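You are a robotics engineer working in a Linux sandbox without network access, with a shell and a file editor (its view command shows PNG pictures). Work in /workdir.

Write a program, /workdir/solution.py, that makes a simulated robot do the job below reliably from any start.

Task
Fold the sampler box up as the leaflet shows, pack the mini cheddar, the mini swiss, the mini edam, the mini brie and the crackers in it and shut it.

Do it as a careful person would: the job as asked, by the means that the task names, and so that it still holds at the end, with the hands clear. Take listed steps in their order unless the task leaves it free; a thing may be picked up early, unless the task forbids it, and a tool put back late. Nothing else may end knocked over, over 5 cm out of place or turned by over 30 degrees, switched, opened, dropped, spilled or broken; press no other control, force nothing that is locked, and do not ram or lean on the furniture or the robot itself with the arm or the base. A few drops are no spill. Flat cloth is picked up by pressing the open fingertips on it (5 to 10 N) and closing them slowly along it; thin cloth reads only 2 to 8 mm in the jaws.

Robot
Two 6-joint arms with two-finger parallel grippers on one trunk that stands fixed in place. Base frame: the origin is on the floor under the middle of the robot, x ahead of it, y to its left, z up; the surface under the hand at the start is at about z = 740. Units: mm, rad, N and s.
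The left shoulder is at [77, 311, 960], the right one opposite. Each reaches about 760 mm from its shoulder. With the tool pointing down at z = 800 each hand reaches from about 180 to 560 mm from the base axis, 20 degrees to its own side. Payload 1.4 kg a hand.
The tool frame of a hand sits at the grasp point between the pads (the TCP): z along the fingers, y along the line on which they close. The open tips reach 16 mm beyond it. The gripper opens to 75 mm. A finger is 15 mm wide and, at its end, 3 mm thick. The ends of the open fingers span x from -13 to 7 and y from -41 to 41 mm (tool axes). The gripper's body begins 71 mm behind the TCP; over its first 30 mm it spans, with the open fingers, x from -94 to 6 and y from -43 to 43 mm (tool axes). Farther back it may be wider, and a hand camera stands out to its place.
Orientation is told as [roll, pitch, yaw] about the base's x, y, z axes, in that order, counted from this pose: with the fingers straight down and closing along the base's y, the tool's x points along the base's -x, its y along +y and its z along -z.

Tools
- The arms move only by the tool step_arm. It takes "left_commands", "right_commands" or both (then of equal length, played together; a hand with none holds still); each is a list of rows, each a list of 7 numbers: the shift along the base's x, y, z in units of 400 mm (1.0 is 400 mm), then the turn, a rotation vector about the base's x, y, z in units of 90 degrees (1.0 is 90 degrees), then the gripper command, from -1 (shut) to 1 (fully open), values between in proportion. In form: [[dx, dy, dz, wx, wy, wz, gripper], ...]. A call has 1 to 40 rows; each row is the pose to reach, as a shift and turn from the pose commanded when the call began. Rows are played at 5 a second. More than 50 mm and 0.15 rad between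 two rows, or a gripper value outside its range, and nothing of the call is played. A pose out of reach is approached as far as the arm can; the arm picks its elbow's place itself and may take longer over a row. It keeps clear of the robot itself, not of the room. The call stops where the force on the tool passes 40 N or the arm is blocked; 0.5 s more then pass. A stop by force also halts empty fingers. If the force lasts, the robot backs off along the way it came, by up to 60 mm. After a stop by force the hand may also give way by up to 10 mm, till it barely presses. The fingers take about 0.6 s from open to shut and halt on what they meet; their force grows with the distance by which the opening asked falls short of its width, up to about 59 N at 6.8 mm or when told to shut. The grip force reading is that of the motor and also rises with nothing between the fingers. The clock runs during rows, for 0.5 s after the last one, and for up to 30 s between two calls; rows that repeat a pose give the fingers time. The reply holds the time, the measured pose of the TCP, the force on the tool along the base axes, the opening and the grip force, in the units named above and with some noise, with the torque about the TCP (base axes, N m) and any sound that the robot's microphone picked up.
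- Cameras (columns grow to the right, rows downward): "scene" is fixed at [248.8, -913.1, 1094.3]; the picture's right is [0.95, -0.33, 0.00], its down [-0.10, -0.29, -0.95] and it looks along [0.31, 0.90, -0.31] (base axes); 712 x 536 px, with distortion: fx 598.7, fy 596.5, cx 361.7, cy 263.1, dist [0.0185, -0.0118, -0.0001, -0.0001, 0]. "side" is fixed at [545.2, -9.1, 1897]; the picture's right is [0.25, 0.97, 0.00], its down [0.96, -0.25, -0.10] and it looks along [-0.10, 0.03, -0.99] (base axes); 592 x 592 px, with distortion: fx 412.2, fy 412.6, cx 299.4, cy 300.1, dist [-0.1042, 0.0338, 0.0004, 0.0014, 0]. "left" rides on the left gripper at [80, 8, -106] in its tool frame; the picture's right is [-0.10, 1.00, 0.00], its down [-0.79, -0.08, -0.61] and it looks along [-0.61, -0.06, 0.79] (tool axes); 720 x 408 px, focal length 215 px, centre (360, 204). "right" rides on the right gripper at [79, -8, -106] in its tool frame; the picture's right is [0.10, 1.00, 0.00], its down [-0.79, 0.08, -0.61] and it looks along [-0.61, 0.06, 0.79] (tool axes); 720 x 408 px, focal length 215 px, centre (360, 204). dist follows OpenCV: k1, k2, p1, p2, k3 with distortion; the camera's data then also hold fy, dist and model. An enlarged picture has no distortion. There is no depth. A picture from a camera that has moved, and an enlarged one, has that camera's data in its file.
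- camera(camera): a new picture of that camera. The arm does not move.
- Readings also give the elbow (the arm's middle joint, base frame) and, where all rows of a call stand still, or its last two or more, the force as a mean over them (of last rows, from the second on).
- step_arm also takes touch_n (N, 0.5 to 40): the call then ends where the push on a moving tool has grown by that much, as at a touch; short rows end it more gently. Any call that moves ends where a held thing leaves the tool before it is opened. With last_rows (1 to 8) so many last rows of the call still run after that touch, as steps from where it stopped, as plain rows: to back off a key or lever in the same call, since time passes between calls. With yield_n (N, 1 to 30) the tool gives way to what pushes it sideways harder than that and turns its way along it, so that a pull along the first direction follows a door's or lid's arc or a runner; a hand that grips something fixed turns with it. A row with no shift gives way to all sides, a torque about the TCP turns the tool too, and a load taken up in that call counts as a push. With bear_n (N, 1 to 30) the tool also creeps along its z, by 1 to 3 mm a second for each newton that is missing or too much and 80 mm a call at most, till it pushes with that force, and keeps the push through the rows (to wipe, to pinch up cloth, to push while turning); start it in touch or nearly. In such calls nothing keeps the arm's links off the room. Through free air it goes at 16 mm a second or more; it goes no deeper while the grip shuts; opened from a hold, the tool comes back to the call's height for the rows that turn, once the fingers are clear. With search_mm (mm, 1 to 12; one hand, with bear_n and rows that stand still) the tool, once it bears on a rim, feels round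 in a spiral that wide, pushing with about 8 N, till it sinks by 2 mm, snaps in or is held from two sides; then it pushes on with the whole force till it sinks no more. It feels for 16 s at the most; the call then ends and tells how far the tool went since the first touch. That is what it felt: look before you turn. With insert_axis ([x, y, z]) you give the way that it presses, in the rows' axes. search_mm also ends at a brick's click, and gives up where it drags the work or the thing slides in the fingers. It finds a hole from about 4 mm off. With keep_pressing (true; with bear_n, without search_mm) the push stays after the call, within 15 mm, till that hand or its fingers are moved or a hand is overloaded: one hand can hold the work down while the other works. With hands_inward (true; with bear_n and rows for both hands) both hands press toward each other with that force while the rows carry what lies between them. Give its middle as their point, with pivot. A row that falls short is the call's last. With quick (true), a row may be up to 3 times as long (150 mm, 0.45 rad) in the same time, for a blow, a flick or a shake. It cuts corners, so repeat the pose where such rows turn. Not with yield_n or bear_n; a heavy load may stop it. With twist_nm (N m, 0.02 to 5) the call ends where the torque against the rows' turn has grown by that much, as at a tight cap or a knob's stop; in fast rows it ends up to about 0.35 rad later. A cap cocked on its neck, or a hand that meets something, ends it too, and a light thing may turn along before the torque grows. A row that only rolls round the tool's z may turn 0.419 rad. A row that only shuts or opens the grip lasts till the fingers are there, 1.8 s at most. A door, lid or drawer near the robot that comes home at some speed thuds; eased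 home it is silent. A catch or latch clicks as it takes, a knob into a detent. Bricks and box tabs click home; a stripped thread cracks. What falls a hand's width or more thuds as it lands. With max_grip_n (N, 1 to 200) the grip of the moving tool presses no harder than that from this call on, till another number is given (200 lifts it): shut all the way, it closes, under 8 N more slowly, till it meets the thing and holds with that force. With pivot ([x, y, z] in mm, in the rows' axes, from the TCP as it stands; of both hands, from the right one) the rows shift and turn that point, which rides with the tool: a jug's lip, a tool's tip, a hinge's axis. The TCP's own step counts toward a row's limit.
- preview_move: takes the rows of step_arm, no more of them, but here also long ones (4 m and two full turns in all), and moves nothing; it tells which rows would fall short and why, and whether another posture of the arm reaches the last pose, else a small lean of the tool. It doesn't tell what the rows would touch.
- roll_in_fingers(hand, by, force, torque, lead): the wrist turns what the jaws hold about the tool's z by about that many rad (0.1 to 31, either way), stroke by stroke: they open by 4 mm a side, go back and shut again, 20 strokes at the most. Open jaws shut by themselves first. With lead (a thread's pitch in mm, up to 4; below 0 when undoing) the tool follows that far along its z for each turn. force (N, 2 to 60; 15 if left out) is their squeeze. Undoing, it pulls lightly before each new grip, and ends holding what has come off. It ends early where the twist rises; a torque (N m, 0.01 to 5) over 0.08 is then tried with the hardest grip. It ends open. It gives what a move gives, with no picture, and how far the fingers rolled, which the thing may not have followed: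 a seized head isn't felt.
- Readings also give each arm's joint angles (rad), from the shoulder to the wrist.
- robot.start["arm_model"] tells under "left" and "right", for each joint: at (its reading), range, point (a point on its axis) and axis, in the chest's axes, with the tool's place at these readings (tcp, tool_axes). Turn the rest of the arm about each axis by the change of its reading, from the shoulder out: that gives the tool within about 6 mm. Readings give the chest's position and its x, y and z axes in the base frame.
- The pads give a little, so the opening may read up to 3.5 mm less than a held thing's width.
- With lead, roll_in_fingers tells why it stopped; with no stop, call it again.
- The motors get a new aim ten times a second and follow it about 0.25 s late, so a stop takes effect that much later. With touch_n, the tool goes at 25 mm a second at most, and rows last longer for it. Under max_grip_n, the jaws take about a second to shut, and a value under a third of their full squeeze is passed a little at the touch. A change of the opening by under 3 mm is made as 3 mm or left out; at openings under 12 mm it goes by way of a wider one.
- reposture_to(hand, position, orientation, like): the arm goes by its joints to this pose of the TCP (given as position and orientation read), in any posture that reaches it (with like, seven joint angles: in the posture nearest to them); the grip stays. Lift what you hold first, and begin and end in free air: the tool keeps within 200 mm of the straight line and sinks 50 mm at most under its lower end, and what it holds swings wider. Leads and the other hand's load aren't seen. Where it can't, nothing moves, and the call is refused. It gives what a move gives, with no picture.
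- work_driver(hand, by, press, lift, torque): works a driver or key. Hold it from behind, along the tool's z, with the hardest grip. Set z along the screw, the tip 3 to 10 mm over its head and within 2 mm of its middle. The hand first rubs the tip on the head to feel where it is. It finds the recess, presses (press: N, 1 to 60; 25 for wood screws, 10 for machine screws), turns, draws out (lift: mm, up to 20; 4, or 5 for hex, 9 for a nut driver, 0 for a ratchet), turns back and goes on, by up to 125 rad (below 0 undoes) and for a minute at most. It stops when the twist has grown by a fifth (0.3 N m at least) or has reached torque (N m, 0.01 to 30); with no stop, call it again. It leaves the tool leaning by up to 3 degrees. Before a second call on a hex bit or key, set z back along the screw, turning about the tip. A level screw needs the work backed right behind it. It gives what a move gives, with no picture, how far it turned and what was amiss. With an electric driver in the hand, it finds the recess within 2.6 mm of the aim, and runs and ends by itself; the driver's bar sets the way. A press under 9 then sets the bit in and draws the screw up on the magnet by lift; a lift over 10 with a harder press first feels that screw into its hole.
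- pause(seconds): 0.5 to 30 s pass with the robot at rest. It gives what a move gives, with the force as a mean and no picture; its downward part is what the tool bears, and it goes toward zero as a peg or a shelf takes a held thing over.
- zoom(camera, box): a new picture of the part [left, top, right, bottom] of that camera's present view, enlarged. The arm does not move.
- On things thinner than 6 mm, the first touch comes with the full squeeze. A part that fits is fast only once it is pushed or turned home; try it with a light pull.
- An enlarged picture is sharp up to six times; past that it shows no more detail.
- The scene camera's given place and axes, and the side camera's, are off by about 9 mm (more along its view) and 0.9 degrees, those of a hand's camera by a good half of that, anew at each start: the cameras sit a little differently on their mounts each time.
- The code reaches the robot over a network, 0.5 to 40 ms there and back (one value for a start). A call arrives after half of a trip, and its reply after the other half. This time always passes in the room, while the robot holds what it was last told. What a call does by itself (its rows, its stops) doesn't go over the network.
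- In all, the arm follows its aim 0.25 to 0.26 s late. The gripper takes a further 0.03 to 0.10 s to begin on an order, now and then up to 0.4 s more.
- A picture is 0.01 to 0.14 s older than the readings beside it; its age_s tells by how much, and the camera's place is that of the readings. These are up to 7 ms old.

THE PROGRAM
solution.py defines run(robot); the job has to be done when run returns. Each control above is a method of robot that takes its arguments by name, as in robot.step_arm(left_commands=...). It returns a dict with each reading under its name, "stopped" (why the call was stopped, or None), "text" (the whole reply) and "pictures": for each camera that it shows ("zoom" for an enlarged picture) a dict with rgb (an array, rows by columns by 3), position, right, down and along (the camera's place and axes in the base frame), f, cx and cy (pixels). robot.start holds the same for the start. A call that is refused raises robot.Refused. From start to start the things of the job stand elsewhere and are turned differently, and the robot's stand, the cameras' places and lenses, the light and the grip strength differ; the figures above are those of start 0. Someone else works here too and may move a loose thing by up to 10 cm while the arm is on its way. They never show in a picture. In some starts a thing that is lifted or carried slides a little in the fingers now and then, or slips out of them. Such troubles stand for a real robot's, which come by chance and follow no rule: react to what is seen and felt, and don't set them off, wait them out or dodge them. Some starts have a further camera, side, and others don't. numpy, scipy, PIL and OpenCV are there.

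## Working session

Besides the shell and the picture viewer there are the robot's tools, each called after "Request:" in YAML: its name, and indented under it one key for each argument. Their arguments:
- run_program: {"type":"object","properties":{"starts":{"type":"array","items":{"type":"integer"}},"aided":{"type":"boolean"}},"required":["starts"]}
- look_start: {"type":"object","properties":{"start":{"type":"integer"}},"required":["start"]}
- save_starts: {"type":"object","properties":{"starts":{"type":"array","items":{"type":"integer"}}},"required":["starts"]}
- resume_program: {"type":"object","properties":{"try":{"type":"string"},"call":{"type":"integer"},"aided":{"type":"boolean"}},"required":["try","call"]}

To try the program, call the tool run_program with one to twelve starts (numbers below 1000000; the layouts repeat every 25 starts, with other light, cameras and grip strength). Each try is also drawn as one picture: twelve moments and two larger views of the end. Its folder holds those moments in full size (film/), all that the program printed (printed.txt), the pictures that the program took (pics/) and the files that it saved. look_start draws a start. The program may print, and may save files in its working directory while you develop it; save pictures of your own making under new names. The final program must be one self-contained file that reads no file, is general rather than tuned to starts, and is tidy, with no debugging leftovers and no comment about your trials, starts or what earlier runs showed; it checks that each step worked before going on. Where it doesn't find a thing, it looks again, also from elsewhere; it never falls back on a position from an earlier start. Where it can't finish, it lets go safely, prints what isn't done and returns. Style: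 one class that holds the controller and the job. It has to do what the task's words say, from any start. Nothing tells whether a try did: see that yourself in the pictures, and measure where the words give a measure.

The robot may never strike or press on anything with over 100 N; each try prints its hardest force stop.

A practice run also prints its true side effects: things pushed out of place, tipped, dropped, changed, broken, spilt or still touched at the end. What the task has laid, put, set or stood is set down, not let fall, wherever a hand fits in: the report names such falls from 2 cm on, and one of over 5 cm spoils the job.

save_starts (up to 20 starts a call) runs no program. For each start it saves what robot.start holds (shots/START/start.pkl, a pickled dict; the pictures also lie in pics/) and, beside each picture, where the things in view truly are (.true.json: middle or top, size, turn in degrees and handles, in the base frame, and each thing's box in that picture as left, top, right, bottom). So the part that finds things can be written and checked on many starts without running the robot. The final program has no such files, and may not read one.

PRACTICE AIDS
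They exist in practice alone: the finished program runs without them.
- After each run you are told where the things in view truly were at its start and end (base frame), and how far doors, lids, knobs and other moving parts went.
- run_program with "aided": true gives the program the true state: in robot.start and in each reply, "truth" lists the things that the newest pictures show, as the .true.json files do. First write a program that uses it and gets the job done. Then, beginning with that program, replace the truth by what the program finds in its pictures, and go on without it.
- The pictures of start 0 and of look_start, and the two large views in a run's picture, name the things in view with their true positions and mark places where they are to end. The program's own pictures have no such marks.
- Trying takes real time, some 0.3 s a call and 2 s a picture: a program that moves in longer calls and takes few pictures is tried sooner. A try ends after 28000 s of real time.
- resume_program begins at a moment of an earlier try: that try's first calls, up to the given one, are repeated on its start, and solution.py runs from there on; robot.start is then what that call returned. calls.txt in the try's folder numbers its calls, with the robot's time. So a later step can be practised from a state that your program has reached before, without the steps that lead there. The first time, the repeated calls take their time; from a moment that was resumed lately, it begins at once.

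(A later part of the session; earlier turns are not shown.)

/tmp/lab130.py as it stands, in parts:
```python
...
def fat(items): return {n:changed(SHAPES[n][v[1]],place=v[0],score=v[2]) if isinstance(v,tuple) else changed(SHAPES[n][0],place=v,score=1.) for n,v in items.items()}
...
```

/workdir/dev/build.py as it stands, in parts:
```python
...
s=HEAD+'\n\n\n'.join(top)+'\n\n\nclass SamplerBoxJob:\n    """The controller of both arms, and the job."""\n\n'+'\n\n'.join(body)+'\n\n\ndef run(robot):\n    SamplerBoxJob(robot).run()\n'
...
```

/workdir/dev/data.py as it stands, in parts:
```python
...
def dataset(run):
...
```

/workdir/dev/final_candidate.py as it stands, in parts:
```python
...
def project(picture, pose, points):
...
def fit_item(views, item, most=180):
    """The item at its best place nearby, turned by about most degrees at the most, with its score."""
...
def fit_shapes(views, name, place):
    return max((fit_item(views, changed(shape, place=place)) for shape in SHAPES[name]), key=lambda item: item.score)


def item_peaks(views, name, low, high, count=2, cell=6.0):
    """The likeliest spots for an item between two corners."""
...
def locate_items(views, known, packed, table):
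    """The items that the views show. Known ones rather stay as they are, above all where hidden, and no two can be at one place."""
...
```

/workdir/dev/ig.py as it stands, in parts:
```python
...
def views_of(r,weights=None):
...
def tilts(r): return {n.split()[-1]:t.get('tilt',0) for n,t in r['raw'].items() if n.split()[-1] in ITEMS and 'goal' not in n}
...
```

```bash
cd /workdir; cp -r src src_133; cat src/sight.py; cat dev/ig.py
```

```text
from strokes import *


class Sight(Strokes):
    # ---- calibration

    def survey(self):
        """Find the blank, and from it the joints' offsets and the cameras' true places."""
        for _ in range(4):
            self.find_blank()
            before = self.sight_blank(self.fixed[-1])
            sightings = []
            for h in HANDS:
                for q in self.survey_postures(h):
                    with suppress(Setback):
                        self.travel(h, q, 75.0, 2)
                        sightings.append((h, self.joints(h) - self.arms[h].offset, self.sight_blank(h, close=False)))
                self.stand_by(h)
            after = self.sight_blank(self.fixed[-1])
            origin = frame_at(self.place)[1]
            if before and after and norm((origin - before.t) @ before.R - (origin - after.t) @ after.R) < 2.5:
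                if self.calibrate_arms([sighting for sighting in sightings if sighting[2]]):
                    break
        else:
            raise Setback("the cameras could not be calibrated")
        for name in self.fixed:
            fit = self.sight_blank(name)
            if fit:
                self.mounts[name] = (fit.R, fit.t)
        self.find_furniture()

    def find_blank(self):
        for h in HANDS:
            self.play({h: (self.commands_for(h, self.joint_line(h, self.joints(h), self.parked(h))), 75.0)}, 1)
        for name in self.cameras:
            self.gains[name] = self.gains[name] * gains_by_table(*self.look(name))
        looks = {name: self.look(name) for name in self.cameras}
        self.place, match = locate_blank([looks[name] for name in self.fixed[1:]])
        if match < 0.7:
            self.place, match = locate_blank(looks.values())
        for name in self.cameras:
            self.gains[name] = self.gains[name] * gains_by_blank(*looks[name], self.place)
        self.find_furniture()

    def find_furniture(self):
        names = self.fixed if len(self.fixed) > 1 else self.cameras
        self.table, leaflet = locate_furniture([self.view(name) for name in names], self.place)
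        self.furniture = [] if leaflet is None else leaflet_blocks(leaflet)

    def survey_postures(self, h, count=7, n=3000):
        """Varied postures from which the hand's camera sees much of the blank."""
        axes, origin = frame_at(self.place)
        side, draw = np.sign(self.arms[h].points[0][1]), partial(self.chance.uniform, size=(n, 1))
        p = vec(draw(260, 500), side * draw(-40, 260), TABLE + draw(80, 170))
        R = turn(vec(draw(-0.5, 0.5), draw(-0.5, 0.5), 0)) @ turn(draw(-3, 3) * UP) @ DOWN
        q, room = inverse(self.arms[h], p, R)
        eye = p + R @ self.mounts[h][1]
        x, y, z = np.moveaxis((origin + FLAT_POINTS[::6] @ axes.T - eye[:, None]) @ (R @ self.mounts[h][0]), -1, 0)
        seen = ((abs(x) < 1.55 * z) & (y > -0.85 * z) & (y < np.where(abs(x) < 0.8 * z, -0.05, 0.85) * z)).mean(1)
        options = q[(room > 0.15) & (eye[:, 2] > TABLE + 130) & (seen > 0.45)]
        options = options[self.transit_room(h, options, 75.0) > 40]
        chosen = [options.mean(0)]
        for _ in range(count):
            chosen.append(options[norm((options[:, None] - np.array(chosen)) * [1.5, 1, 1, 1.3, 1.5, 0.6]).min(1).argmax()])
        return sorted(chosen[1:], key=lambda q: q[5])

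    def sight_blank(self, name, close=True):
        """Where a camera must be for the flat blank to lie at its supposed place."""
        axes, origin = frame_at(self.place)
        picture, pose = self.look(name, origin + FLAT_POINTS @ axes.T if close else None, 30)
        seen, _ = locate_blank([(picture, pose)], near=self.place)
        fit = fit_camera_to_blank(picture, pose, seen)
        if fit:
            spin = axes @ frame_at(seen)[0].T
            both = np.kron(np.eye(2), spin)
            return changed(fit, R=spin @ fit.R, t=spin @ (fit.t - frame_at(seen)[1]) + origin, information=both @ fit.information @ both.T)

    def calibrate_arms(self, sightings):
        """Fit the blank's place, the joints' offsets, the stands and the cameras' mounts; odd sightings are left out."""
        origin = frame_at(self.place)[1]
        scatter = np.diag([0.4 ** 2] * 3 + [rad(0.15) ** 2] * 3)
        scales = np.r_[40, 40, rad(4), np.tile(np.r_[rad([0.7, 1.3, 1.0, 2, 1.5, 2.5]), 3, 3, 3, rad([0.35] * 3), 7, 3, 3, rad([0.2, 0.4])], 2)]

        def unpack(x, h):
            own, foot = x[3 + 17 * HANDS.index(h):][:17], self.arms[h].points[0]
            lean = turn(vec(own[15], own[16] + STAND_LEAN, 0))
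            return (changed(self.arms[h], offset=own[:6], stand=(lean, foot + own[12:15] - lean @ foot)),
                    (turn(own[9:12]) @ self.mounts[h][0], self.mounts[h][1] + own[6:9]))

        def misfit(scaled):
            x, out = scaled * scales, [scaled]
            spin, models = turn(UP * x[2]), {h: unpack(x, h) for h in HANDS}
            for (h, q, fit), root in zip(sightings, roots):
                arm, (R, t) = models[h]
                p, tool = forward(arm, q + arm.offset)[:2]
                seen = spin @ (fit.t - origin) + origin + x[:3] * LEVEL
                out.append(root @ np.r_[p + tool @ t - seen, turn_of(tool @ R @ (spin @ fit.R).T)])
            return np.concatenate(out)

        while all(sum(sighting[0] == h for sighting in sightings) >= 4 for h in HANDS):
            roots = [np.linalg.cholesky(np.linalg.inv(scatter + 4 * np.linalg.inv(fit.information))).T for _, _, fit in sightings]
            result = least_squares(misfit, np.zeros(len(scales)), loss="soft_l1", f_scale=2.0)
            errors = norm(result.fun[len(scales):].reshape(-1, 6))
            if errors.max() < 7:
                x = result.x * scales
                self.place = self.place + x[:3]
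                for h in HANDS:
                    self.arms[h], self.mounts[h] = unpack(x, h)
                    self.stands[h] = self.arms[h].stand
                return True
            del sightings[errors.argmax()]
        return False

    # ---- watching

    def view(self, name, points=None):
        picture, pose = self.look(name, points)
        return changed(study(picture, pose, norm(pose[1] - frame_at(self.place)[1])), loose=name in HANDS)

    def view_of_goods(self, name, weight=1.0, points=None):
        view = self.view(name, points)
        balls = [hand_balls(*self.pose(h), self.gap(h)) if h == name else arm_balls(self.arms[h], self.joints(h)) for h in HANDS]
        hidden = hidden_by(view, [np.concatenate(part) for part in zip(*balls)], self.furniture)
        return SimpleNamespace(picture=view.picture, pose=view.pose, goods=item_evidence(view, self.frames(), hidden),
                               box=silhouette(view, self.frames()), weight=weight)

    def box_corners(self, margin=25.0):
        points = np.vstack([t + np.c_[PANELS[name].outline, np.zeros(len(PANELS[name].outline))] @ R.T for name, (R, t) in self.frames().items()])
        return np.vstack([points + margin * shift for shift in (AHEAD, -AHEAD, ACROSS, -ACROSS, UP)])

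    def is_shut(self):
        return min(self.angles["back"], self.angles["lid"]) > 84

    def observe(self):
        """Stand by and see where the box and the goods are, and how far each crease is folded."""
        self.stand_by()
        self.find_box()
        for name, spot in self.packed.items():
            self.items[name] = changed(self.items[name], place=placed_on(self.place, spot))
        if self.angles["lid"] < 20 or not self.packed:
            self.find_goods()

    def find_box(self):
        for _ in range(3):
            guess, views = self.place, [self.view(name, self.box_corners()) for name in self.cameras]
            self.place, self.angles = meaning(track_box(views, state_of(guess, self.angles)))
            if norm(self.place - guess) < 20:
                break
        rolled = self.angles["top"] + self.angles["inner"] > 165
        self.latched = self.angles["front"] > 80 and (self.latched or self.clicked or rolled)
        if self.latched:
            self.angles.update(dict.fromkeys(("front", *EARS[:2]), 90.0), top=80.0, inner=100.0)
            self.angles.update({side: np.clip(self.angles[side], 86, 90) for side in SIDES})

    def outlooks(self):
        """More and more views of the table: first from where the cameras are, then from a hand that goes looking."""
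        tray = self.spot("base", *np.array(list(product((-120, 120), (-120, 120), (0, 50)))).T[..., None])
        yield [self.view_of_goods(name, 1.0, points) for name in self.fixed for points in (None, tray)[:1 + bool(self.packed)]]
        yield [self.view_of_goods(h, 0.4) for h in HANDS]
        for h, bearing in product(HANDS, (-25, 50)):
            foot = self.arms[h].points[0]
            heading = bearing * np.sign(foot[1])
            point = foot * LEVEL + 370 * turn(UP * rad(heading))[:, 0] + (TABLE + 215) * UP
            self.travel(h, inverse(self.arms[h], point, hand_axes(ACROSS, pitch=20, skew=heading))[0], 75.0, 1)
            yield [self.view_of_goods(name, 0.7) for name in (h, *self.fixed)]

    def find_goods(self):
        """Look till each item is clearly seen, or nothing speaks against its being where it was."""
        def is_sure(item):
            return item.score > (0 if item.name in self.items and norm(item.place - self.items[item.name].place) < 6 else 0.8)

        views, self.close_views = self.close_views, []
        for more in self.outlooks():
            views += more
            found = locate_items(views, self.items, self.packed, self.table)
            if len(found) == len(ITEMS) and all(name in self.packed or is_sure(item) for name, item in found.items()):
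                break
        self.items = found
        self.packed = {name: seen_from(self.place, item.place) for name, item in found.items() if name in self.packed and self.is_inside(item.place)}
        self.stand_by()

    def note(self, name, place):
        """An item has been put to a place."""
        self.items[name] = changed(self.items[name], place=place)
        if self.is_inside(place):
            self.packed[name] = seen_from(self.place, place)

    def confirm(self, h, tip, name=None):
        """See with a hand's own camera that its work is in place, and correct the arm's model by the little that it seems off."""
        if name:
            old, views = self.items[name], [self.view_of_goods(h)]
            near = fit_item(views, old, 0)
            pivot, shift, spin = frame_at(old.place)[1], (near.place - old.place) * LEVEL, (near.place - old.place) * UP
            if near.score < max(0.25, fit_shapes(views, name, old.place).score - 0.15) or norm(shift) > 14:
                self.close_views = views
                raise Moved(f"the {name} has moved")
        else:
            pivot, (shift, spin, match) = tip, fit_to_box(self.view(h), state_of(self.place, self.angles), tip, self.chance)
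            if match < 0.15 or norm(shift) > 10:
                raise Moved("the box has moved")
            shift, spin = shift / 2, spin / 2
        back, (R, t) = turn(-spin), self.arms[h].stand
        self.arms[h].stand = (back @ R, back @ (t - shift - pivot) + pivot)
"""Item finder on recorded goods/confirm records: python ig.py RUN_startS [from n]"""
from data import *
def views_of(r,weights=None):
    out=[]; fr=panel_frames(r['place'],r['angles'])
    for i,s in enumerate(r['shots']):
        if not s['file']: continue
        p=pic(s); p['rgb']=p['rgb'].astype(np.float32); v=study(p,s['pose'],norm(s['pose'][1]-frame_at(r['place'])[1]))
        balls=[r['hands'][k] if h==s['cam'] else r['balls'][k] for k,h in enumerate(HANDS)]
        hid=hidden_by(v,[np.concatenate(x) for x in zip(*balls)],r['furniture'])
        w=1. if r['kind']=='confirm' or s['cam'] not in HANDS else .4
        out.append(SimpleNamespace(picture=p,pose=s['pose'],goods=item_evidence(v,fr,hid),box=silhouette(v,fr),weight=w,shot=s))
    return out
def tilts(r): return {n.split()[-1]:t.get('tilt',0) for n,t in r['raw'].items() if n.split()[-1] in ITEMS and 'goal' not in n}
def err(n,it,p):
    k=len(ITEMS[n].turns); e=it.place-p; e[2]=np.degrees(wrapped(k*e[2])/k); return e
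if __name__=='__main__':
  for run in sys.argv[1:]:
    R=dataset(run); print('==',run); G=[r for r in R if r['kind']=='goods']; last=None
    for r in R:
        if not r['truth'] or not r['shots']: continue
        T,tl=r['truth'][2],tilts(r); n0=r['shots'][0]['n']
        if r['kind']=='goods':
            sig=tuple(np.round(np.concatenate([T[n] for n in sorted(T)])/3)) if T else None
            if sig==last: continue
            last=sig; r=dict(r,shots=[s for s in r['shots'] if s['n']<n0+6][:6])
            known=fat(r['old']); packed=[n for n,i in known.items() if r['angles']['front']>80 and np.abs(seen_from(r['place'],i.place)[:2]).max()<88]
            F=locate_items(views_of(r),known,packed,r['table']); out=[]
            for n in ITEMS:
                if n not in F: out.append(f'{n} LOST'); continue
                if n in T:
                    e=err(n,F[n],T[n])
                    if norm(e[:2])>6 or abs(e[2])>9 or tl[n]>10 or F[n].height>23 or F[n].score<.8 and n not in packed: out.append(f"{n} {e} s{F[n].score:.1f} tilt {tl[n]:.0f} {'EDGE' if F[n].height>23 else ''}{'P' if n in packed else ''}")
            if out: print(n0,' | '.join(out))
        elif r['kind']=='confirm' and r['item']:
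            n=r['item']; old=fat(r['items'])[n]; V=views_of(r)
            if not V: continue
            near,best=fit_item(V,old,0),fit_shapes(V,n,old.place); moved=near.score<max(.25,best.score-.15) or norm((near.place-old.place)[:2])>14
            e=err(n,old,T[n]) if n in T else np.zeros(3); really=norm(e[:2])>14 or abs(e[2])>16 or 10<tl.get(n,0)<170
            if moved!=really or really: print(n0,'confirm',n,'moved' if moved else 'ok','REALLY' if really else 'not really',f'{near.score:.2f} {best.score:.2f}',e,err(n,near,T[n]) if n in T else '','tilt',tl.get(n))
```

```bash
cd /workdir; grep -n "    def " src/vision.py src/job.py
```

```text
src/vision.py:126:        def misfit(x):
src/vision.py:342:    def rate(frames):
src/vision.py:350:    def shifted(shift):
src/vision.py:502:    def worth(fits):
src/job.py:10:    def arrive(self, stroke, name=None):
src/job.py:16:    def approach(self, stroke):
src/job.py:24:    def begin(self, stroke, pin=None):
src/job.py:34:    def finish(self, stroke, pin=None, **angles):
src/job.py:41:    def lift(self, name, stroke):
src/job.py:56:    def fold(self, name, top, stroke, pin):
src/job.py:66:    def fold_ear(self, name, top, stroke, pin):
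src/job.py:73:    def raise_front(self, stroke, pin):
src/job.py:79:    def crease_top(self, stroke):
src/job.py:89:    def roll(self, stroke, pin):
src/job.py:109:    def seat(self, h, keys):
src/job.py:120:    def seat_tabs(self, stroke):
src/job.py:126:    def press_tabs(self, stroke):
src/job.py:137:    def prop(self, stroke, pin):
src/job.py:146:    def swing(self, stroke, pin):
src/job.py:151:    def brace(self, stroke, last=-2):
src/job.py:155:    def shut(self, closer, front_brace, tuck, back_brace):
src/job.py:185:    def shift(self, goal, stroke):
src/job.py:196:    def fetch(self, name, stroke):
src/job.py:203:    def clamp(self, h, item, down):
src/job.py:217:    def cradle(self, h, item, down):
src/job.py:234:    def grasp(self, h, item, down):
src/job.py:239:    def carry(self, name, pick, put):
src/job.py:260:    def set_down(self, name, stroke, check=True):
src/job.py:276:    def retreat(self):
src/job.py:293:    def attempt(self, label, plan, action, *arguments, most=10):
src/job.py:302:    def tries(self, label):
src/job.py:305:    def afresh(self, label):
src/job.py:309:    def panel_step(self, name, top, home):
src/job.py:313:        def plan(job):
src/job.py:319:    def folding_steps(self):
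src/job.py:323:        def x_for(side):
src/job.py:356:    def home_place(self, home, dx=0.0, dy=0.0, dyaw=0.0):
src/job.py:361:    def room_at(self, place, points):
src/job.py:365:    def fit_places(self, home):
src/job.py:373:    def is_near(self, place):
src/job.py:376:    def advance(self, steps):
src/job.py:400:    def bring_box(self, goal, label):
src/job.py:408:    def unpacked(self):
src/job.py:411:    def room_for(self, name, points):
src/job.py:417:    def spare_places(self, name):
src/job.py:430:    def set_aside(self, name):
src/job.py:434:        def short(place):
src/job.py:440:    def relocate(self, name, places):
src/job.py:446:    def plan_fetch(self, name):
src/job.py:460:    def fits_in(self, name, place):
src/job.py:466:    def slots(self, name):
src/job.py:478:    def grips_for(self, h, name, places):
src/job.py:481:    def straighten(self, name):
src/job.py:493:    def pack(self, name):
src/job.py:507:    def work(self):
src/job.py:523:    def run(self):
src/job.py:533:    def loop(self):
```

```bash
cd /workdir; sed -n 372,506p src/vision.py
```

```text
        match = rim_match(view, view.edges[blur], points @ axes + (pivot + trials[:, :3] * scales[:3])[:, None], directions @ axes)
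        best = np.argsort(0.7 * (trials ** 2).sum(1) - match @ weights)[:24]
        cloud = 0.3 * cloud + 0.7 * (trials[best] - mean).T @ (trials[best] - mean) / len(best)
        mean = trials[best].mean(0)
    return *np.split(mean * scales, 2), match[best].mean()


def track_box(views, state):
    """The box's state, from a guess; the views with loose aim are corrected on the way."""
    for steps in ((30, 15, 8, 4, 2), (4, 2)):
        state = find_place(views, state, steps)
        for names in (*zip(SIDES), ("front", "inner"), ("back", "lid"), *zip((*EARS, *WINGS, "flap"))):
            state = find_angles(views, state, names)
    for blur, step in ((3.0, 2.0), (0.8, 0.8)):
        for view in views:
            if view.loose:
                correct_aim(view, state, rad(0.3 * step))
        state = find_place(views, state, [0.6 * step])
        for levers in ({"front": 1, "inner": 0.5}, {"back": 1.5, "lid": 1.2}, *({name: 0.8} for name in (*SIDES, *EARS, *WINGS, "flap"))):
            rate = partial(rim_score, views, blur, names=subtree(next(iter(levers))), stride=2 * len(levers) - 1)
            state = scan(state, around(state, 5, **{name: step / lever for name, lever in levers.items()}), rate, 0.2)
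    return state


# ------------------------------------------------------------------ finding the goods


def item_marks(shape, spacing=4.0):
    """Points that fill a shape's faces, and for each the normal times the share of a flat item's top that it stands for."""
    hull, marks = ConvexHull(shape.corners), []
    for (a, b, c), normal in zip(shape.corners[hull.simplices], hull.equations[:, :3]):
        spots = scattered(norm(np.cross(b - a, c - a)) // spacing ** 2 * (normal[2] > -0.9))
        marks += [[*(a + u * (b - a) + v * (c - a)), *normal] for u, v in spots if u + v < 1]
    marks = np.array(marks, np.float32)
    return marks[:, :3], marks[:, 3:] * np.float32(spacing ** 2 * ITEM_HEIGHT / hull.volume)


# An item is one of its shapes with a place; its odds count toward its score.
SHAPES = {name: [changed(shape, name=name, marks=item_marks(shape), odds=odds) for shape, odds in ((flat, 0), (on_edge(flat), -0.1))]
          for name, flat in ITEMS.items()}


def hidden_by(view, balls, blocks):
    """The pixels that balls and blocks cover."""
    mask = np.zeros(view.card.shape, np.uint8)
    for centre, radius in zip(*balls):
        depth = (centre - view.pose[1]) @ view.pose[0][:, 2]
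        if depth > 3 * radius:
            cv2.circle(mask, project(view.picture, view.pose, centre).astype(int).tolist(), int(view.picture["f"] * radius / depth), 1, -1)
    for axes, middle, half in blocks:
        corners = project(view.picture, view.pose, middle + np.array(list(product((-1, 1), repeat=3))) * half @ axes.T)
        cv2.fillConvexPoly(mask, cv2.convexHull(np.clip(corners, -9000, 9000).astype(np.int32)), 1)
    return mask


def item_evidence(view, frames, hidden):
    """For each item, how much each pixel speaks for it: its own colours do, and those of the table and the box's floor against."""
    warm, sallow, total = view.warm, view.sallow, view.total
    walls = silhouette(view, {name: frame for name, frame in frames.items() if frame[0][2, 2] < 0.97 or frame[1][2] > TABLE + 9})
    plain = cv2.dilate(silhouette(view, frames), np.ones((5, 5), np.uint8)) * ramp(np.hypot(warm - 0.065, sallow - 0.088), 0.05, 0.03) * ramp(total, 520, 480)
    shaded = walls * ramp(total, 360, 300) * ramp(sallow, 0.04, 0.06)
    card = np.maximum(plain, shaded)
    golden, lemon = ramp(sallow, 0.11, 0.14) * ramp(total, 60, 110) * (1 - shaded), ramp(sallow - 1.9 * warm, -0.02, 0.02)
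    own = {"crackers": ramp(sallow, -0.06, -0.09), "edam": ramp(warm, 0.11, 0.16) * ramp(sallow, 0.035, 0.015),
           "brie": ramp(sallow, -0.005, -0.02) * ramp(sallow, -0.08, -0.06) * ramp(total, 280, 360) * ramp(warm, 0.03, 0),
           "swiss": golden * lemon, "cheddar": golden * (1 - lemon)}
    lit = np.maximum(ramp(total, 150, 240), ramp(np.hypot(warm, sallow), 0.06, 0.1) * ramp(total, 40, 70))
    thing = 0.6 * lit * (1 - view.table) * (1 - card) * (1 - hidden) - 0.8 * (view.table + card * (1 - walls))
    colours = sum(own.values())
    alike = {"swiss": own["cheddar"], "cheddar": own["swiss"], "crackers": own["brie"] + golden}
    return {name: (thing + 0.6 * (1 - hidden) * (2 * mine - colours + 0.7 * alike.get(name, 0))).astype(np.float32) for name, mine in own.items()}


def item_score(views, item, places, stride=1):
    """For each place, the evidence within the item's outline, summed over the views."""
    (axes, origin), (points, normals) = frame_at(places), item.marks
    axes, origin = axes.astype(np.float32).transpose(0, 2, 1), origin.astype(np.float32)[:, None]
    points, normals = points[::stride] @ axes + origin, normals[::stride] @ axes
    return stride * sum(view.weight * (probe(view, view.goods[item.name], points) * np.maximum(dot(normals, unit(view.pose[1] - origin))[..., 0], 0)).sum(1)
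                        for view in views)


def clutter(views, name, place):
    """How much of the same evidence there is round about a place, apart from what lies in the box."""
    ring = frame_at(place)[1] + turn(np.linspace(0, 2 * np.pi, 40)[:, None] * UP)[None] @ vec(70, 0, ITEM_HEIGHT / 2)
    return sum(view.weight * (np.maximum(probe(view, view.goods[name], ring), 0) * (1 - probe(view, view.box, ring))).mean() for view in views)


def fit_item(views, item, most=180):
    """The item at its best place nearby, turned by about most degrees at the most, with its score."""
    place = item.place
    for step, turns, stride in ((6, range(-most, most + 1, 15), 5), (3, range(-12, 13, 4), 2), (1, range(-4, 5, 2), 1)):
        shifts = step * np.arange(-2, 3)
        places = place + np.array(list(product(shifts, shifts, rad(turns))))
        scores = item_score(views, item, places, stride)
        place = places[scores.argmax()]
    return changed(item, place=place, score=scores.max() - 2 * clutter(views, item.name, place) + item.odds)


def fit_shapes(views, name, place):
    return max((fit_item(views, changed(shape, place=place)) for shape in SHAPES[name]), key=lambda item: item.score)


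def item_peaks(views, name, low, high, count=2, cell=6.0):
    """The likeliest spots for an item between two corners."""
    xs, ys = (np.arange(a, b, cell) for a, b in zip(low, high))
    ground = np.stack(np.broadcast_arrays(xs[:, None], ys[None], TABLE + 0.75 * ITEM_HEIGHT), -1)
    votes = sum(view.weight * np.maximum(probe(view, view.goods[name], ground), -0.3) for view in views).astype(np.float32)
    votes = cv2.blur(votes, (7, 7)) - 1.5 * cv2.blur(np.maximum(votes, 0), (25, 25))
    for _ in range(count):
        i, j = np.unravel_index(votes.argmax(), votes.shape)
        cv2.circle(votes, (int(j), int(i)), int(45 / cell), -9.0, -1)
        yield np.array([xs[i], ys[j], 0.0])


def locate_items(views, known, packed, table):
    """The items that the views show. Known ones rather stay as they are, above all where hidden, and no two can be at one place."""
    spots, choices = [], []
    for spot in (spot for name in ITEMS for spot in item_peaks(views, name, table[0] + 15, table[1] - 15)):
        spots += [spot] * all(norm(spot - other) > 13 for other in spots)
    for name in ITEMS:
        fits, others = [], spots
        if name in known:
            old, near = known[name], fit_item(views, known[name], 0)
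            fits = [(near if near.score > 0.5 else changed(near, place=old.place), 0.8 if name in packed else 0.25),
                    (fit_shapes(views, name, old.place), 0)]
            others = [spot for spot in spots if near.score < 0.4 * len(views) and norm(spot[:2] - old.place[:2]) > 15]
        fits += sorted(((fit_shapes(views, name, spot), -0.5) for spot in others), key=lambda fit: -fit[0].score)[:3]
        choices.append([fit for fit in fits if fit[0].score + fit[1] > 0] + [(None, 0)])

    def worth(fits):
        clashes = sum(norm(a.place[:2] - b.place[:2]) < 24 for (a, _), (b, _) in combinations(fits, 2) if a and b)
        return sum(item.score + odds for item, odds in fits if item) - 9 * clashes

    return {item.name: item for item, _ in max(product(*choices), key=worth) if item}
```

```bash
cd /workdir; sed -n 1,34p src/job.py; echo ...; sed -n 183,308p src/job.py; echo ...; sed -n 405,540p src/job.py
```

```text
from sight import *

ENOUGH, SCANT = 0.85, 0.6
EARS_SPLAYED = -28.0


class Job(Sight):
    # ---- carrying strokes out

    def arrive(self, stroke, name=None):
        """Bring the hand over the work, and see that the work is still where it was."""
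        self.working = stroke.hand
        self.travel(stroke.hand, stroke.q[0], stroke.keys[0].gap, 2)
        self.confirm(stroke.hand, stroke.keys[2].tip, name)

    def approach(self, stroke):
        """From over the work to the stroke's second key, just clear of it."""
        h, near = stroke.hand, stroke.keys[1]
        self.follow({h: [near]}, 1, 3)
        self.settle(h, near)
        if norm(self.miss(h, near)) > 14:
            raise Setback("the hand is held off its way")

    def begin(self, stroke, pin=None):
        self.arrive(pin or stroke)
        if pin:
            self.approach(pin)
            self.follow({pin.hand: pin.keys[2:3]})
            self.follow({pin.hand: pin.keys[3:]})
            self.arrive(stroke)
        self.approach(stroke)
        return stroke.hand, stroke.keys

    def finish(self, stroke, pin=None, **angles):
...
        self.stand_by()

    def shift(self, goal, stroke):
        h, keys = self.begin(stroke)
        self.follow({h: keys[2:3]}, 1, 4)
        self.follow({h: keys[3:4]}, 4, max_grip_n=25)
        self.follow({h: keys[4:-2]}, 0, 3)
        self.settle(h, keys[-3], 1.5, 2)
        self.place = goal
        self.follow({h: keys[-2:-1]}, 2)
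        self.follow({h: keys[-1:]})
        self.finish(stroke)

    def fetch(self, name, stroke):
        self.arrive(stroke, name)
        self.approach(stroke)
        self.follow({stroke.hand: stroke.keys[2:]})
        self.items[name] = changed(self.items[name], place=stroke.pick["goal"])
        self.finish(stroke)

    def clamp(self, h, item, down):
        """The opening that holds an item; it is little less than the width, since a limit on the force alone is passed at the touch."""
        for attempt in range(5):
            opening = item.width - 4 - 0.3 * attempt
            for _ in range(2):
                self.follow({h: [changed(down, opening=opening)]}, 2, max_grip_n=2)
            if self.gap(h) > item.width + 4:
                # Fingertips that drag on the table stall under the limit.
                down = raised(down, 1.5)
            elif self.squeeze(h) > 2:
                return opening
            self.follow({h: [down]}, 4)
        raise Setback(f"the {item.name} was missed")

    def cradle(self, h, item, down):
        """The opening that holds a brittle item, which bears only the jaws' least step, of 3 mm, ending just past the touch.

        The jaws move by whole millimetres. Each step ends a millimetre deeper than the last, but not while the item stands askew."""
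        least = item.width + 2.4
        for attempt in range(8):
            self.follow({h: [down]}, 2, max_grip_n=200)
            start = self.gap(h) - np.floor(self.gap(h) - least)
            for opening in (start, start - 2.1):
                self.follow({h: [changed(down, opening=opening)]}, 2)
            held = self.squeeze(h) > 2
            if held and (self.gap(h) < item.width or attempt > 4):
                return opening
            least = start - (0.5 if held else 1.15)
        self.follow({h: [down]}, 2)
        raise Setback(f"the {item.name} were missed")

    def grasp(self, h, item, down):
        opening = (self.cradle if item.brittle else self.clamp)(h, item, down)
        p, R = self.pose(h)
        return SimpleNamespace(name=item.name, corners=(item_corners(item, item.place) - p) @ R, opening=opening)

    def carry(self, name, pick, put):
        h, (over, near, down) = pick.hand, pick.keys
        self.arrive(pick, name)
        self.approach(pick)
        self.follow({h: [down]}, 1, 4)
        self.carrying = self.grasp(h, self.items[name], down)
        try:
            self.follow({h: [changed(over if self.is_inside(self.items[name].place) else near, opening=self.carrying.opening)]})
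            self.set_down(name, put)
        except Setback:
            if self.has_lost_load():
                self.carrying = None
                self.withdraw(h, 20 * UP, gap=down.gap)
            elif self.carrying:
                self.berth = min(self.berth + 10, 45)
                self.set_down(name, pick, check=False)
            raise
        finally:
            self.carrying = None
        self.finish(put)

    def set_down(self, name, stroke, check=True):
        h, (over, near, down) = stroke.hand, (changed(k, opening=self.carrying.opening) for k in stroke.keys)
        inside = self.is_inside(stroke.pick["place"])
        self.travel(h, stroke.q[0 if inside else 1], near.opening, 2)
        if self.has_lost_load():
            raise Setback(f"the {name} has slipped")
        if inside and check:
            self.confirm(h, down.tip)
        self.follow({h: [near]}, 1, 3)
        self.settle(h, near)
        self.follow({h: [down]}, 1, 4)
        self.carrying, opening = None, self.gap(h) + 9
        self.note(name, stroke.pick["place"])
        self.follow({h: [changed(down, opening=opening)]}, 3)
        self.follow({h: [changed(k, opening=opening) for k in (near, over)]})

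    def retreat(self):
        """Let go, back out along the fingers and stand by."""
        for h in (self.working, OTHER[self.working]) * 2:
            p, R = self.pose(h)
            with suppress(Setback):
                if p[2] < TABLE + 150:
                    gripping = self.squeeze(h) > 1 and self.gap(h) > 1
                    self.withdraw(h, -35 * R[:, 2], 35 * UP, gap=min(self.gap(h) + 20 * gripping, 75))
            with suppress(Setback):
                self.stand_by(h)
        for h in HANDS:
            if not self.is_parked(h, 0.3):
                with suppress(Setback):
                    self.escape(h)

    # ---- deciding what to do

    def attempt(self, label, plan, action, *arguments, most=10):
        """Carry a plan out, unless it has none or has failed too often."""
        if self.tries(label) >= most:
            raise Stuck(label)
        self.tried.setdefault(label, []).append(plan.strokes)
        if not plan.strokes:
            raise Setback(f"no way to {label}")
        action(*arguments, *plan.strokes)

    def tries(self, label):
        return len(self.tried.get(label, ()))

    def afresh(self, label):
        """The present knowledge, to plan other strokes with than those that were tried for a step."""
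        return self.supposing(shunned=[stroke for strokes in self.tried.get(label, ()) for stroke in strokes])

...
                return self.set_aside(name)
        self.attempt(label, self.afresh(label).plan_shift(places), self.shift, goal)

    def unpacked(self):
        return [name for name in ITEMS if name in self.items and name not in self.packed]

    def room_for(self, name, points):
        """Free room round points of the table for an item; none near the table's edges."""
        points = points + UP * ITEM_HEIGHT / 2
        inside = (points[..., :2] > self.table[0] + 50).all(-1) & (points[..., :2] < self.table[1] - 50).all(-1)
        return inside * np.min([self.room_at(self.place, points), *(block_room(block, points) for block in self.obstacles(name))], 0)

    def spare_places(self, name):
        """Clear places within reach; crosswise to the arm is best, as an item can then be taken either way round."""
        places = {}
        for h in HANDS:
            foot = self.arms[h].points[0]
            rings = [(radius, rad(bearing) * np.sign(foot[1])) for radius in (300, 370, 440, 500, 560) for bearing in range(-38, 75, 7)]
            points = np.array([foot * LEVEL + TABLE * UP + radius * turn(UP * heading)[:, 0] for radius, heading in rings])
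            for point, (_, heading), room in zip(points, rings, self.room_for(name, points)):
                cost = 0.002 * norm(point[:2] - self.items[name].place[:2]) + 0.08 * max(65 - room, 0)
                for yaw in (0, 60, 90, 120, 180, -60, -90, -120) if room > 45 else ():
                    places[point[0], point[1], heading + rad(yaw)] = cost + 0.008 * abs(abs(yaw) - 90)
        return places

    def set_aside(self, name):
        """Put an item beyond the ends of the blank, or as nearly so as there is room."""
        side = np.sign(self.outward("front")[1])

        def short(place):
            return max(min(side * place[1] + 430, 400 - side * place[1]), 0)

        least = np.clip(short(self.items[name].place) - 20, 0, 60)
        self.relocate(name, {place: cost + 0.05 * short(place) for place, cost in self.spare_places(name).items() if short(place) <= least})

    def relocate(self, name, places):
        plan = self.afresh("move the " + name).plan_move(name, places)
        if plan.margin > SCANT:
            return self.attempt("move the " + name, plan, self.carry, name)
        self.attempt("fetch the " + name, self.afresh("fetch the " + name).plan_fetch(name), self.fetch, name)

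    def plan_fetch(self, name):
        """The best slide toward an arm, along a clear way, to where the item can be grasped."""
        start, strokes = frame_at(self.items[name].place)[1], []
        for h in HANDS:
            foot, goals = self.arms[h].points[0], {}
            for way, bearing in product((50, 90, 130, 180, 230), range(-75, 76, 15)):
                path = start + np.linspace(0.3, 1, 6)[:, None] * way * (turn(UP * rad(bearing)) @ unit((foot - start) * LEVEL))
                if self.room_for(name, path).min() > 40:
                    reach = norm((foot - path[-1]) * LEVEL)
                    goals[(*path[-1, :2], self.items[name].place[2])] = 0.012 * max(reach - 500, 0) + 0.003 * way + 0.008 * abs(bearing)
            good = self.graspable(h, name, goals)
            strokes += self.fetch_options(h, name, {goal: cost + 2 * (goal not in good) for goal, cost in goals.items()})
        return best_alone(strokes)

    def fits_in(self, name, place):
        """Whether an item at a place in the box is clear of the others, and of the walls where the lid's wings and flap come down."""
        item = changed(self.items[name], place=place)
        spots = seen_from(self.place, item_corners(item, place))[:, :2]
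        return (np.abs(spots - [0, 1.5]) < (84, 81)).all() and all(overlap(item, other) < 30 for other in self.items.values() if other.name != name)

    def slots(self, name):
        """Free places for an item in the box: best the cheddar's in the middle, with the wedges pointing to it, else any."""
        near = -np.sign(cos(np.degrees(self.place[2])))
        best = {"cheddar": [(-11 * near, 0, 0)], "crackers": [(41 * near, y, 0) for y in (48, -48)]}.get(
            name, [(41 * sx, y, 90 - 90 * sx) for sx in (1, -1) for y in (48, -48)])
        for spots in (best, product(*[(-55, -41, -20, 0, 20, 41, 55)] * 2, (0, 90, 180, 270))):
            places = {tuple(placed_on(self.place, vec(x, y + 1.5, rad(yaw + extra)))) for x, y, yaw in spots for extra in self.items[name].turns}
            free = {place: 0.0 for place in places if self.fits_in(name, place)}
            if any(self.grips_for(h, name, free) for h in HANDS):
                break
        return free

    def grips_for(self, h, name, places):
        return {tuple(o.pick["grip"]): 0 for o in self.grasp_options(h, name, places) if o.margin > SCANT}

    def straighten(self, name):
        """An item that has fallen into the box where no hand can take it is slid clear of the walls and of the others."""
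        place, label = self.items[name].place, "slide the " + name
        goals = {tuple(place + way * turn(UP * rad(bearing))[:, 0]): 0.02 * way for way in (10, 20, 32) for bearing in range(0, 360, 30)}
        goals = {goal: cost for goal, cost in goals.items() if self.fits_in(name, goal)}
        good = set().union(*(self.graspable(h, name, goals) for h in HANDS))
        goals, job = {goal: cost + 2 * (goal not in good) for goal, cost in goals.items()}, self.afresh(label)
        plan = job.plan_alone(lambda h: job.fetch_options(h, name, goals))
        if self.tries(label) >= 3 or not plan.strokes:
            return self.note(name, place)
        self.attempt(label, plan, self.fetch, name)

    def pack(self, name):
        """Lay an item in the box, or first to where a hand can take it the way that a free slot needs."""
        goal, label = next(self.fit_places((400, 20)), self.place), "pack the " + name
        if not self.is_near(goal) and self.tries("make way to pack") < 3:
            return self.bring_box(goal, "make way to pack")
        slots, inside = self.slots(name), self.is_inside(self.items[name].place)
        plan = self.afresh(label).plan_move(name, slots)
        if inside and (plan.margin < ENOUGH or self.tries(label) >= 6):
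            return self.straighten(name)
        if plan.margin > SCANT:
            return self.attempt(label, plan, self.carry, name, most=12)
        places = self.spare_places(name)
        self.relocate(name, {place: places[place] for h in HANDS for place in self.graspable(h, name, places, self.grips_for(h, name, slots))})

    def work(self):
        """Do the next thing that the job needs; False once there is none."""
        self.observe()
        if self.is_shut():
            return False
        steps = self.folding_steps()
        if steps:
            self.advance(steps)
        elif self.unpacked():
            self.pack(max(self.unpacked(), key=lambda name: self.is_inside(self.items[name].place)))
        elif len(self.items) < len(ITEMS) and self.tries("find the goods") < 2:
            self.attempt("find the goods", plan_of(), None)
        else:
            self.advance([step("shut the lid", (405, 20), lambda job: job.plan_shut(), self.shut)])
        return True

    def run(self):
        try:
            self.survey()
            self.loop()
        except (Setback, Stuck) as reason:
            print("Not done:", reason)
        missing = [name for name in ITEMS if name not in self.packed]
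        if missing:
            print("Not seen in the box:", ", ".join(missing))

    def loop(self):
        for _ in range(150):
            try:
                if not self.work():
                    return
            except Setback:
                self.retreat()
        raise Stuck("too many setbacks")
```

```bash
cd /workdir/dev; cat > t625.py <<'E'
from ig import *
R=dataset('134_start625')
for r in R:
    if r['shots'] and r['shots'][0]['n']>1700 and r['kind'] in('goods','confirm'):
        T=r['truth'][2] if r['truth'] else {}
        print(r['kind'],r['shots'][0]['n'],[(s['cam'],s['n'],bool(s['file'])) for s in r['shots']],r.get('item'),T.get('edam'),tilts(r).get('edam') if r['truth'] else None, [ (k) for k in r.keys()][:0])
print(R[-1].keys())
E
python t625.py | cut -c1-260 | head -40
```

```text
confirm 1703 [('right', 1703, True)] crackers [728.5 133.6  -2.8] 0 []
confirm 1732 [('right', 1732, True)] None [728.5 133.6  -2.8] 0 []
goods 1754 [('scene', 1754, True), ('scene', 1755, True)] None [728.5 133.6  -2.8] 0 []
confirm 1758 [('left', 1758, True)] edam [728.5 133.6  -2.8] 0 []
goods 1796 [('scene', 1796, True), ('scene', 1797, True)] None [490.9 220.3  -1.8] 0 []
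confirm 1800 [('left', 1800, True)] edam [490.9 220.3  -1.8] 0 []
goods 1842 [('scene', 1842, True), ('scene', 1843, True)] None [472.5 186.   -1.1] 90 []
confirm 1846 [('left', 1846, True)] edam [472.5 186.   -1.1] 90 []
goods 1856 [('scene', 1856, True), ('scene', 1857, True)] None [472.5 186.   -1.1] 90 []
confirm 1860 [('left', 1860, True)] edam [472.5 186.   -1.1] 90 []
goods 1870 [('scene', 1870, True), ('scene', 1871, True)] None [472.5 186.   -1.1] 90 []
confirm 1874 [('left', 1874, True)] edam [472.5 186.   -1.1] 90 []
goods 1884 [('scene', 1884, True), ('scene', 1885, True)] None [472.5 186.   -1.1] 90 []
confirm 1888 [('left', 1888, True)] edam [472.5 186.   -1.1] 90 []
goods 1898 [('scene', 1898, True), ('scene', 1899, True)] None [472.5 186.   -1.1] 90 []
confirm 1902 [('left', 1902, True)] edam [472.5 186.   -1.1] 90 []
goods 1912 [('scene', 1912, True), ('scene', 1913, True)] None [472.5 186.   -1.1] 90 []
confirm 1916 [('left', 1916, True)] edam [472.5 186.   -1.1] 90 []
goods 1926 [('scene', 1926, True), ('scene', 1927, True)] None [472.5 186.   -1.1] 90 []
confirm 1930 [('left', 1930, True)] edam [472.5 186.   -1.1] 90 []
goods 1940 [('scene', 1940, True), ('scene', 1941, True)] None [472.5 186.   -1.1] 90 []
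confirm 1944 [('left', 1944, True)] edam [472.5 186.   -1.1] 90 []
goods 1954 [('scene', 1954, True), ('scene', 1955, True)] None [472.5 186.   -1.1] 90 []
confirm 1958 [('left', 1958, True)] edam [472.5 186.   -1.1] 90 []
goods 1968 [('scene', 1968, True), ('scene', 1969, True)] None [472.5 186.   -1.1] 90 []
confirm 1972 [('left', 1972, True)] edam [472.5 186.   -1.1] 90 []
goods 1982 [('scene', 1982, True), ('scene', 1983, True)] None [472.5 186.   -1.1] 90 []
confirm 1986 [('left', 1986, True)] edam [472.5 186.   -1.1] 90 []
goods 1996 [('scene', 1996, True), ('scene', 1997, True)] None [472.5 186.   -1.1] 90 []
dict_keys(['kind', 'shots', 'place', 'angles', 'items', 'packed', 'truth', 'raw', 'balls', 'hands', 'table', 'furniture', 'old'])
```

```bash
cd /workdir/dev; cat > t625.py <<'E'
from ig import *
R=dataset('134_start625')
C=[r for r in R if r['shots'] and r['shots'][0]['n']==1846][0]
G=[r for r in R if r['shots'] and r['shots'][0]['n']==1856][0]
vc,vg=views_of(C),views_of(G)
known=fat(G['old']); old=known['edam']; print('old',old.place,'packed',G['packed'].keys() if hasattr(G['packed'],'keys') else G['packed'])
true=G['truth'][2]['edam']
for nm,V in (('close',vc),('scene',vg),('all',vc+vg)):
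    near=fit_item(V,old,0); b=fit_shapes(V,'edam',old.place); t=fit_shapes(V,'edam',true)
    print(nm,'near',near.place,near.score,'| shapes',b.place,b.score,b.height,'| at true',t.place,t.score,t.height)
    print('  peaks',[p for p in item_peaks(V,'edam',G['table'][0]+15,G['table'][1]-15)])
F=locate_items(vc+vg,known,G['packed'],G['table'])
for n,i in F.items(): print(n,i.place,round(i.score,2),i.height)
import cv2
ims=[]
for v in vc+vg:
    im=np.clip(v.picture['rgb'],0,255).astype(np.uint8).copy()
    for pl,col in((old.place,(255,0,0)),(true,(0,255,0))):
        c=project(v.picture,v.pose,np.array([pl[0],pl[1],750.])); cv2.circle(im,c.astype(int).tolist(),4,col,1)
    e=np.clip(128+110*v.goods['edam'],0,255).astype(np.uint8)
    both=np.hstack([im,np.dstack([e]*3)]); ims.append(cv2.resize(both,(1200,int(both.shape[0]*1200/both.shape[1]))))
cv2.imwrite('m.png',np.vstack(ims)[...,::-1])
E
python t625.py
```

```text
old [493.3 223.6  -1.7] packed dict_keys(['crackers'])
close near [485.3 206.6  -1.9] 0.13511280374949858 | shapes [474.3 203.6  -1.2] 0.3102399141928364 22.0 | at true [478.5 189.   -0.8] 0.6963200958579987 22.0
  peaks [array([481., 181.,   0.]), array([391., 535.,   0.])]
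scene near [483.3 203.6  -2. ] 0.1081382252486582 | shapes [473.3 203.6  -2.3] 0.1501335414541787 22.0 | at true [472.5 204.   -2.5] 0.16183639094748112 22.0
  peaks [array([535., 409.,   0.]), array([487., 223.,   0.])]
all near [488.3 203.6  -1.8] 0.22943817905355213 | shapes [485.3 203.6  -1.8] 0.24946593097827546 22.0 | at true [473.5 187.   -1. ] 0.6779002739844696 44.63360340869584
  peaks [array([979., 367.,   0.]), array([391., 535.,   0.])]
crackers [359.8 -27.5   6.3] -0.01 22.0
edam [493.3 223.6  -1.7] 0.23 22.0
swiss [ 390.3 -450.4    1.1] 0.92 22.0
brie [535.5 454.5  -1.3] 0.39 22.0
cheddar [408.9 423.3   1.9] 0.77 22.0
```

View /workdir/dev/m.png

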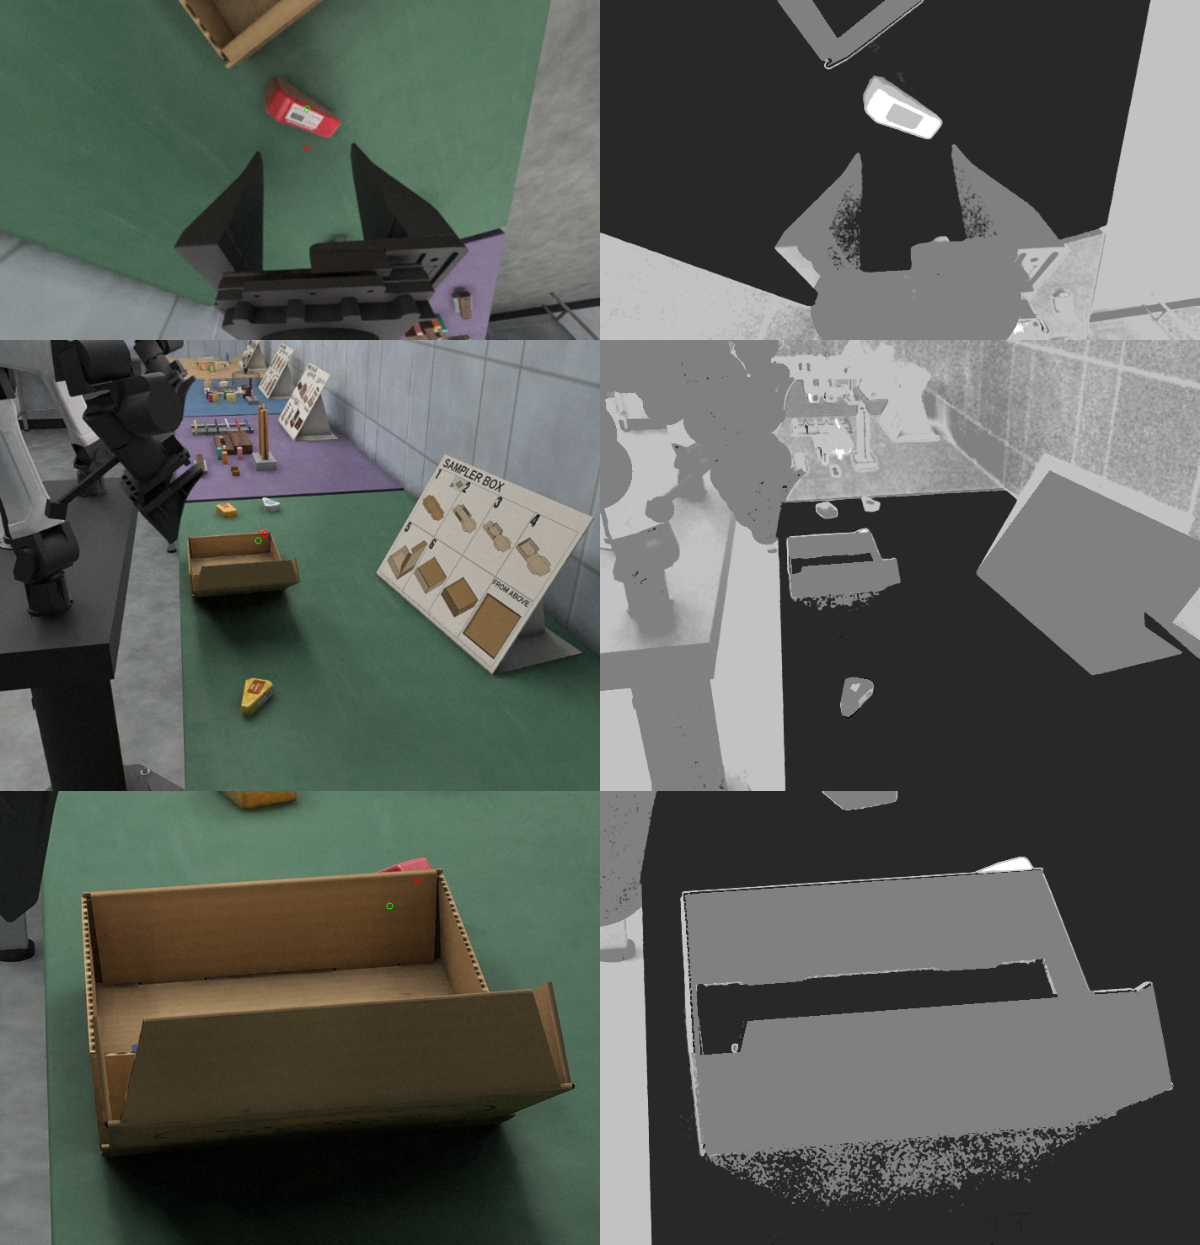

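```bash
cd /workdir; grep -n "close_views" src/*.py dev/lab.py dev/dry.py; (cd dev; time python ig.py 134_start625 131_start616 131_start604 132_start645 > /tmp/ig_before.txt 2>&1; wc -l /tmp/ig_before.txt)
```

```text
src/rig.py:22:        self.table, self.furniture, self.items, self.packed, self.close_views = None, [], {}, {}, []
src/sight.py:172:        views, self.close_views = self.close_views, []
src/sight.py:195:                self.close_views = views
dev/lab.py:24:            if not hasattr(s,'close_views'): s.close_views=[]
dev/lab.py:45:        pickle.dump({k:v for k,v in s.__dict__.items() if k not in('robot','close_views','stop_after','rich','aided','around','watch','names','cams','chunk','span')},open(f'state{s.calls}.pkl','wb'))
32 /tmp/ig_before.txt
real	0m36.141s
user	0m35.657s
sys	0m0.300s
```

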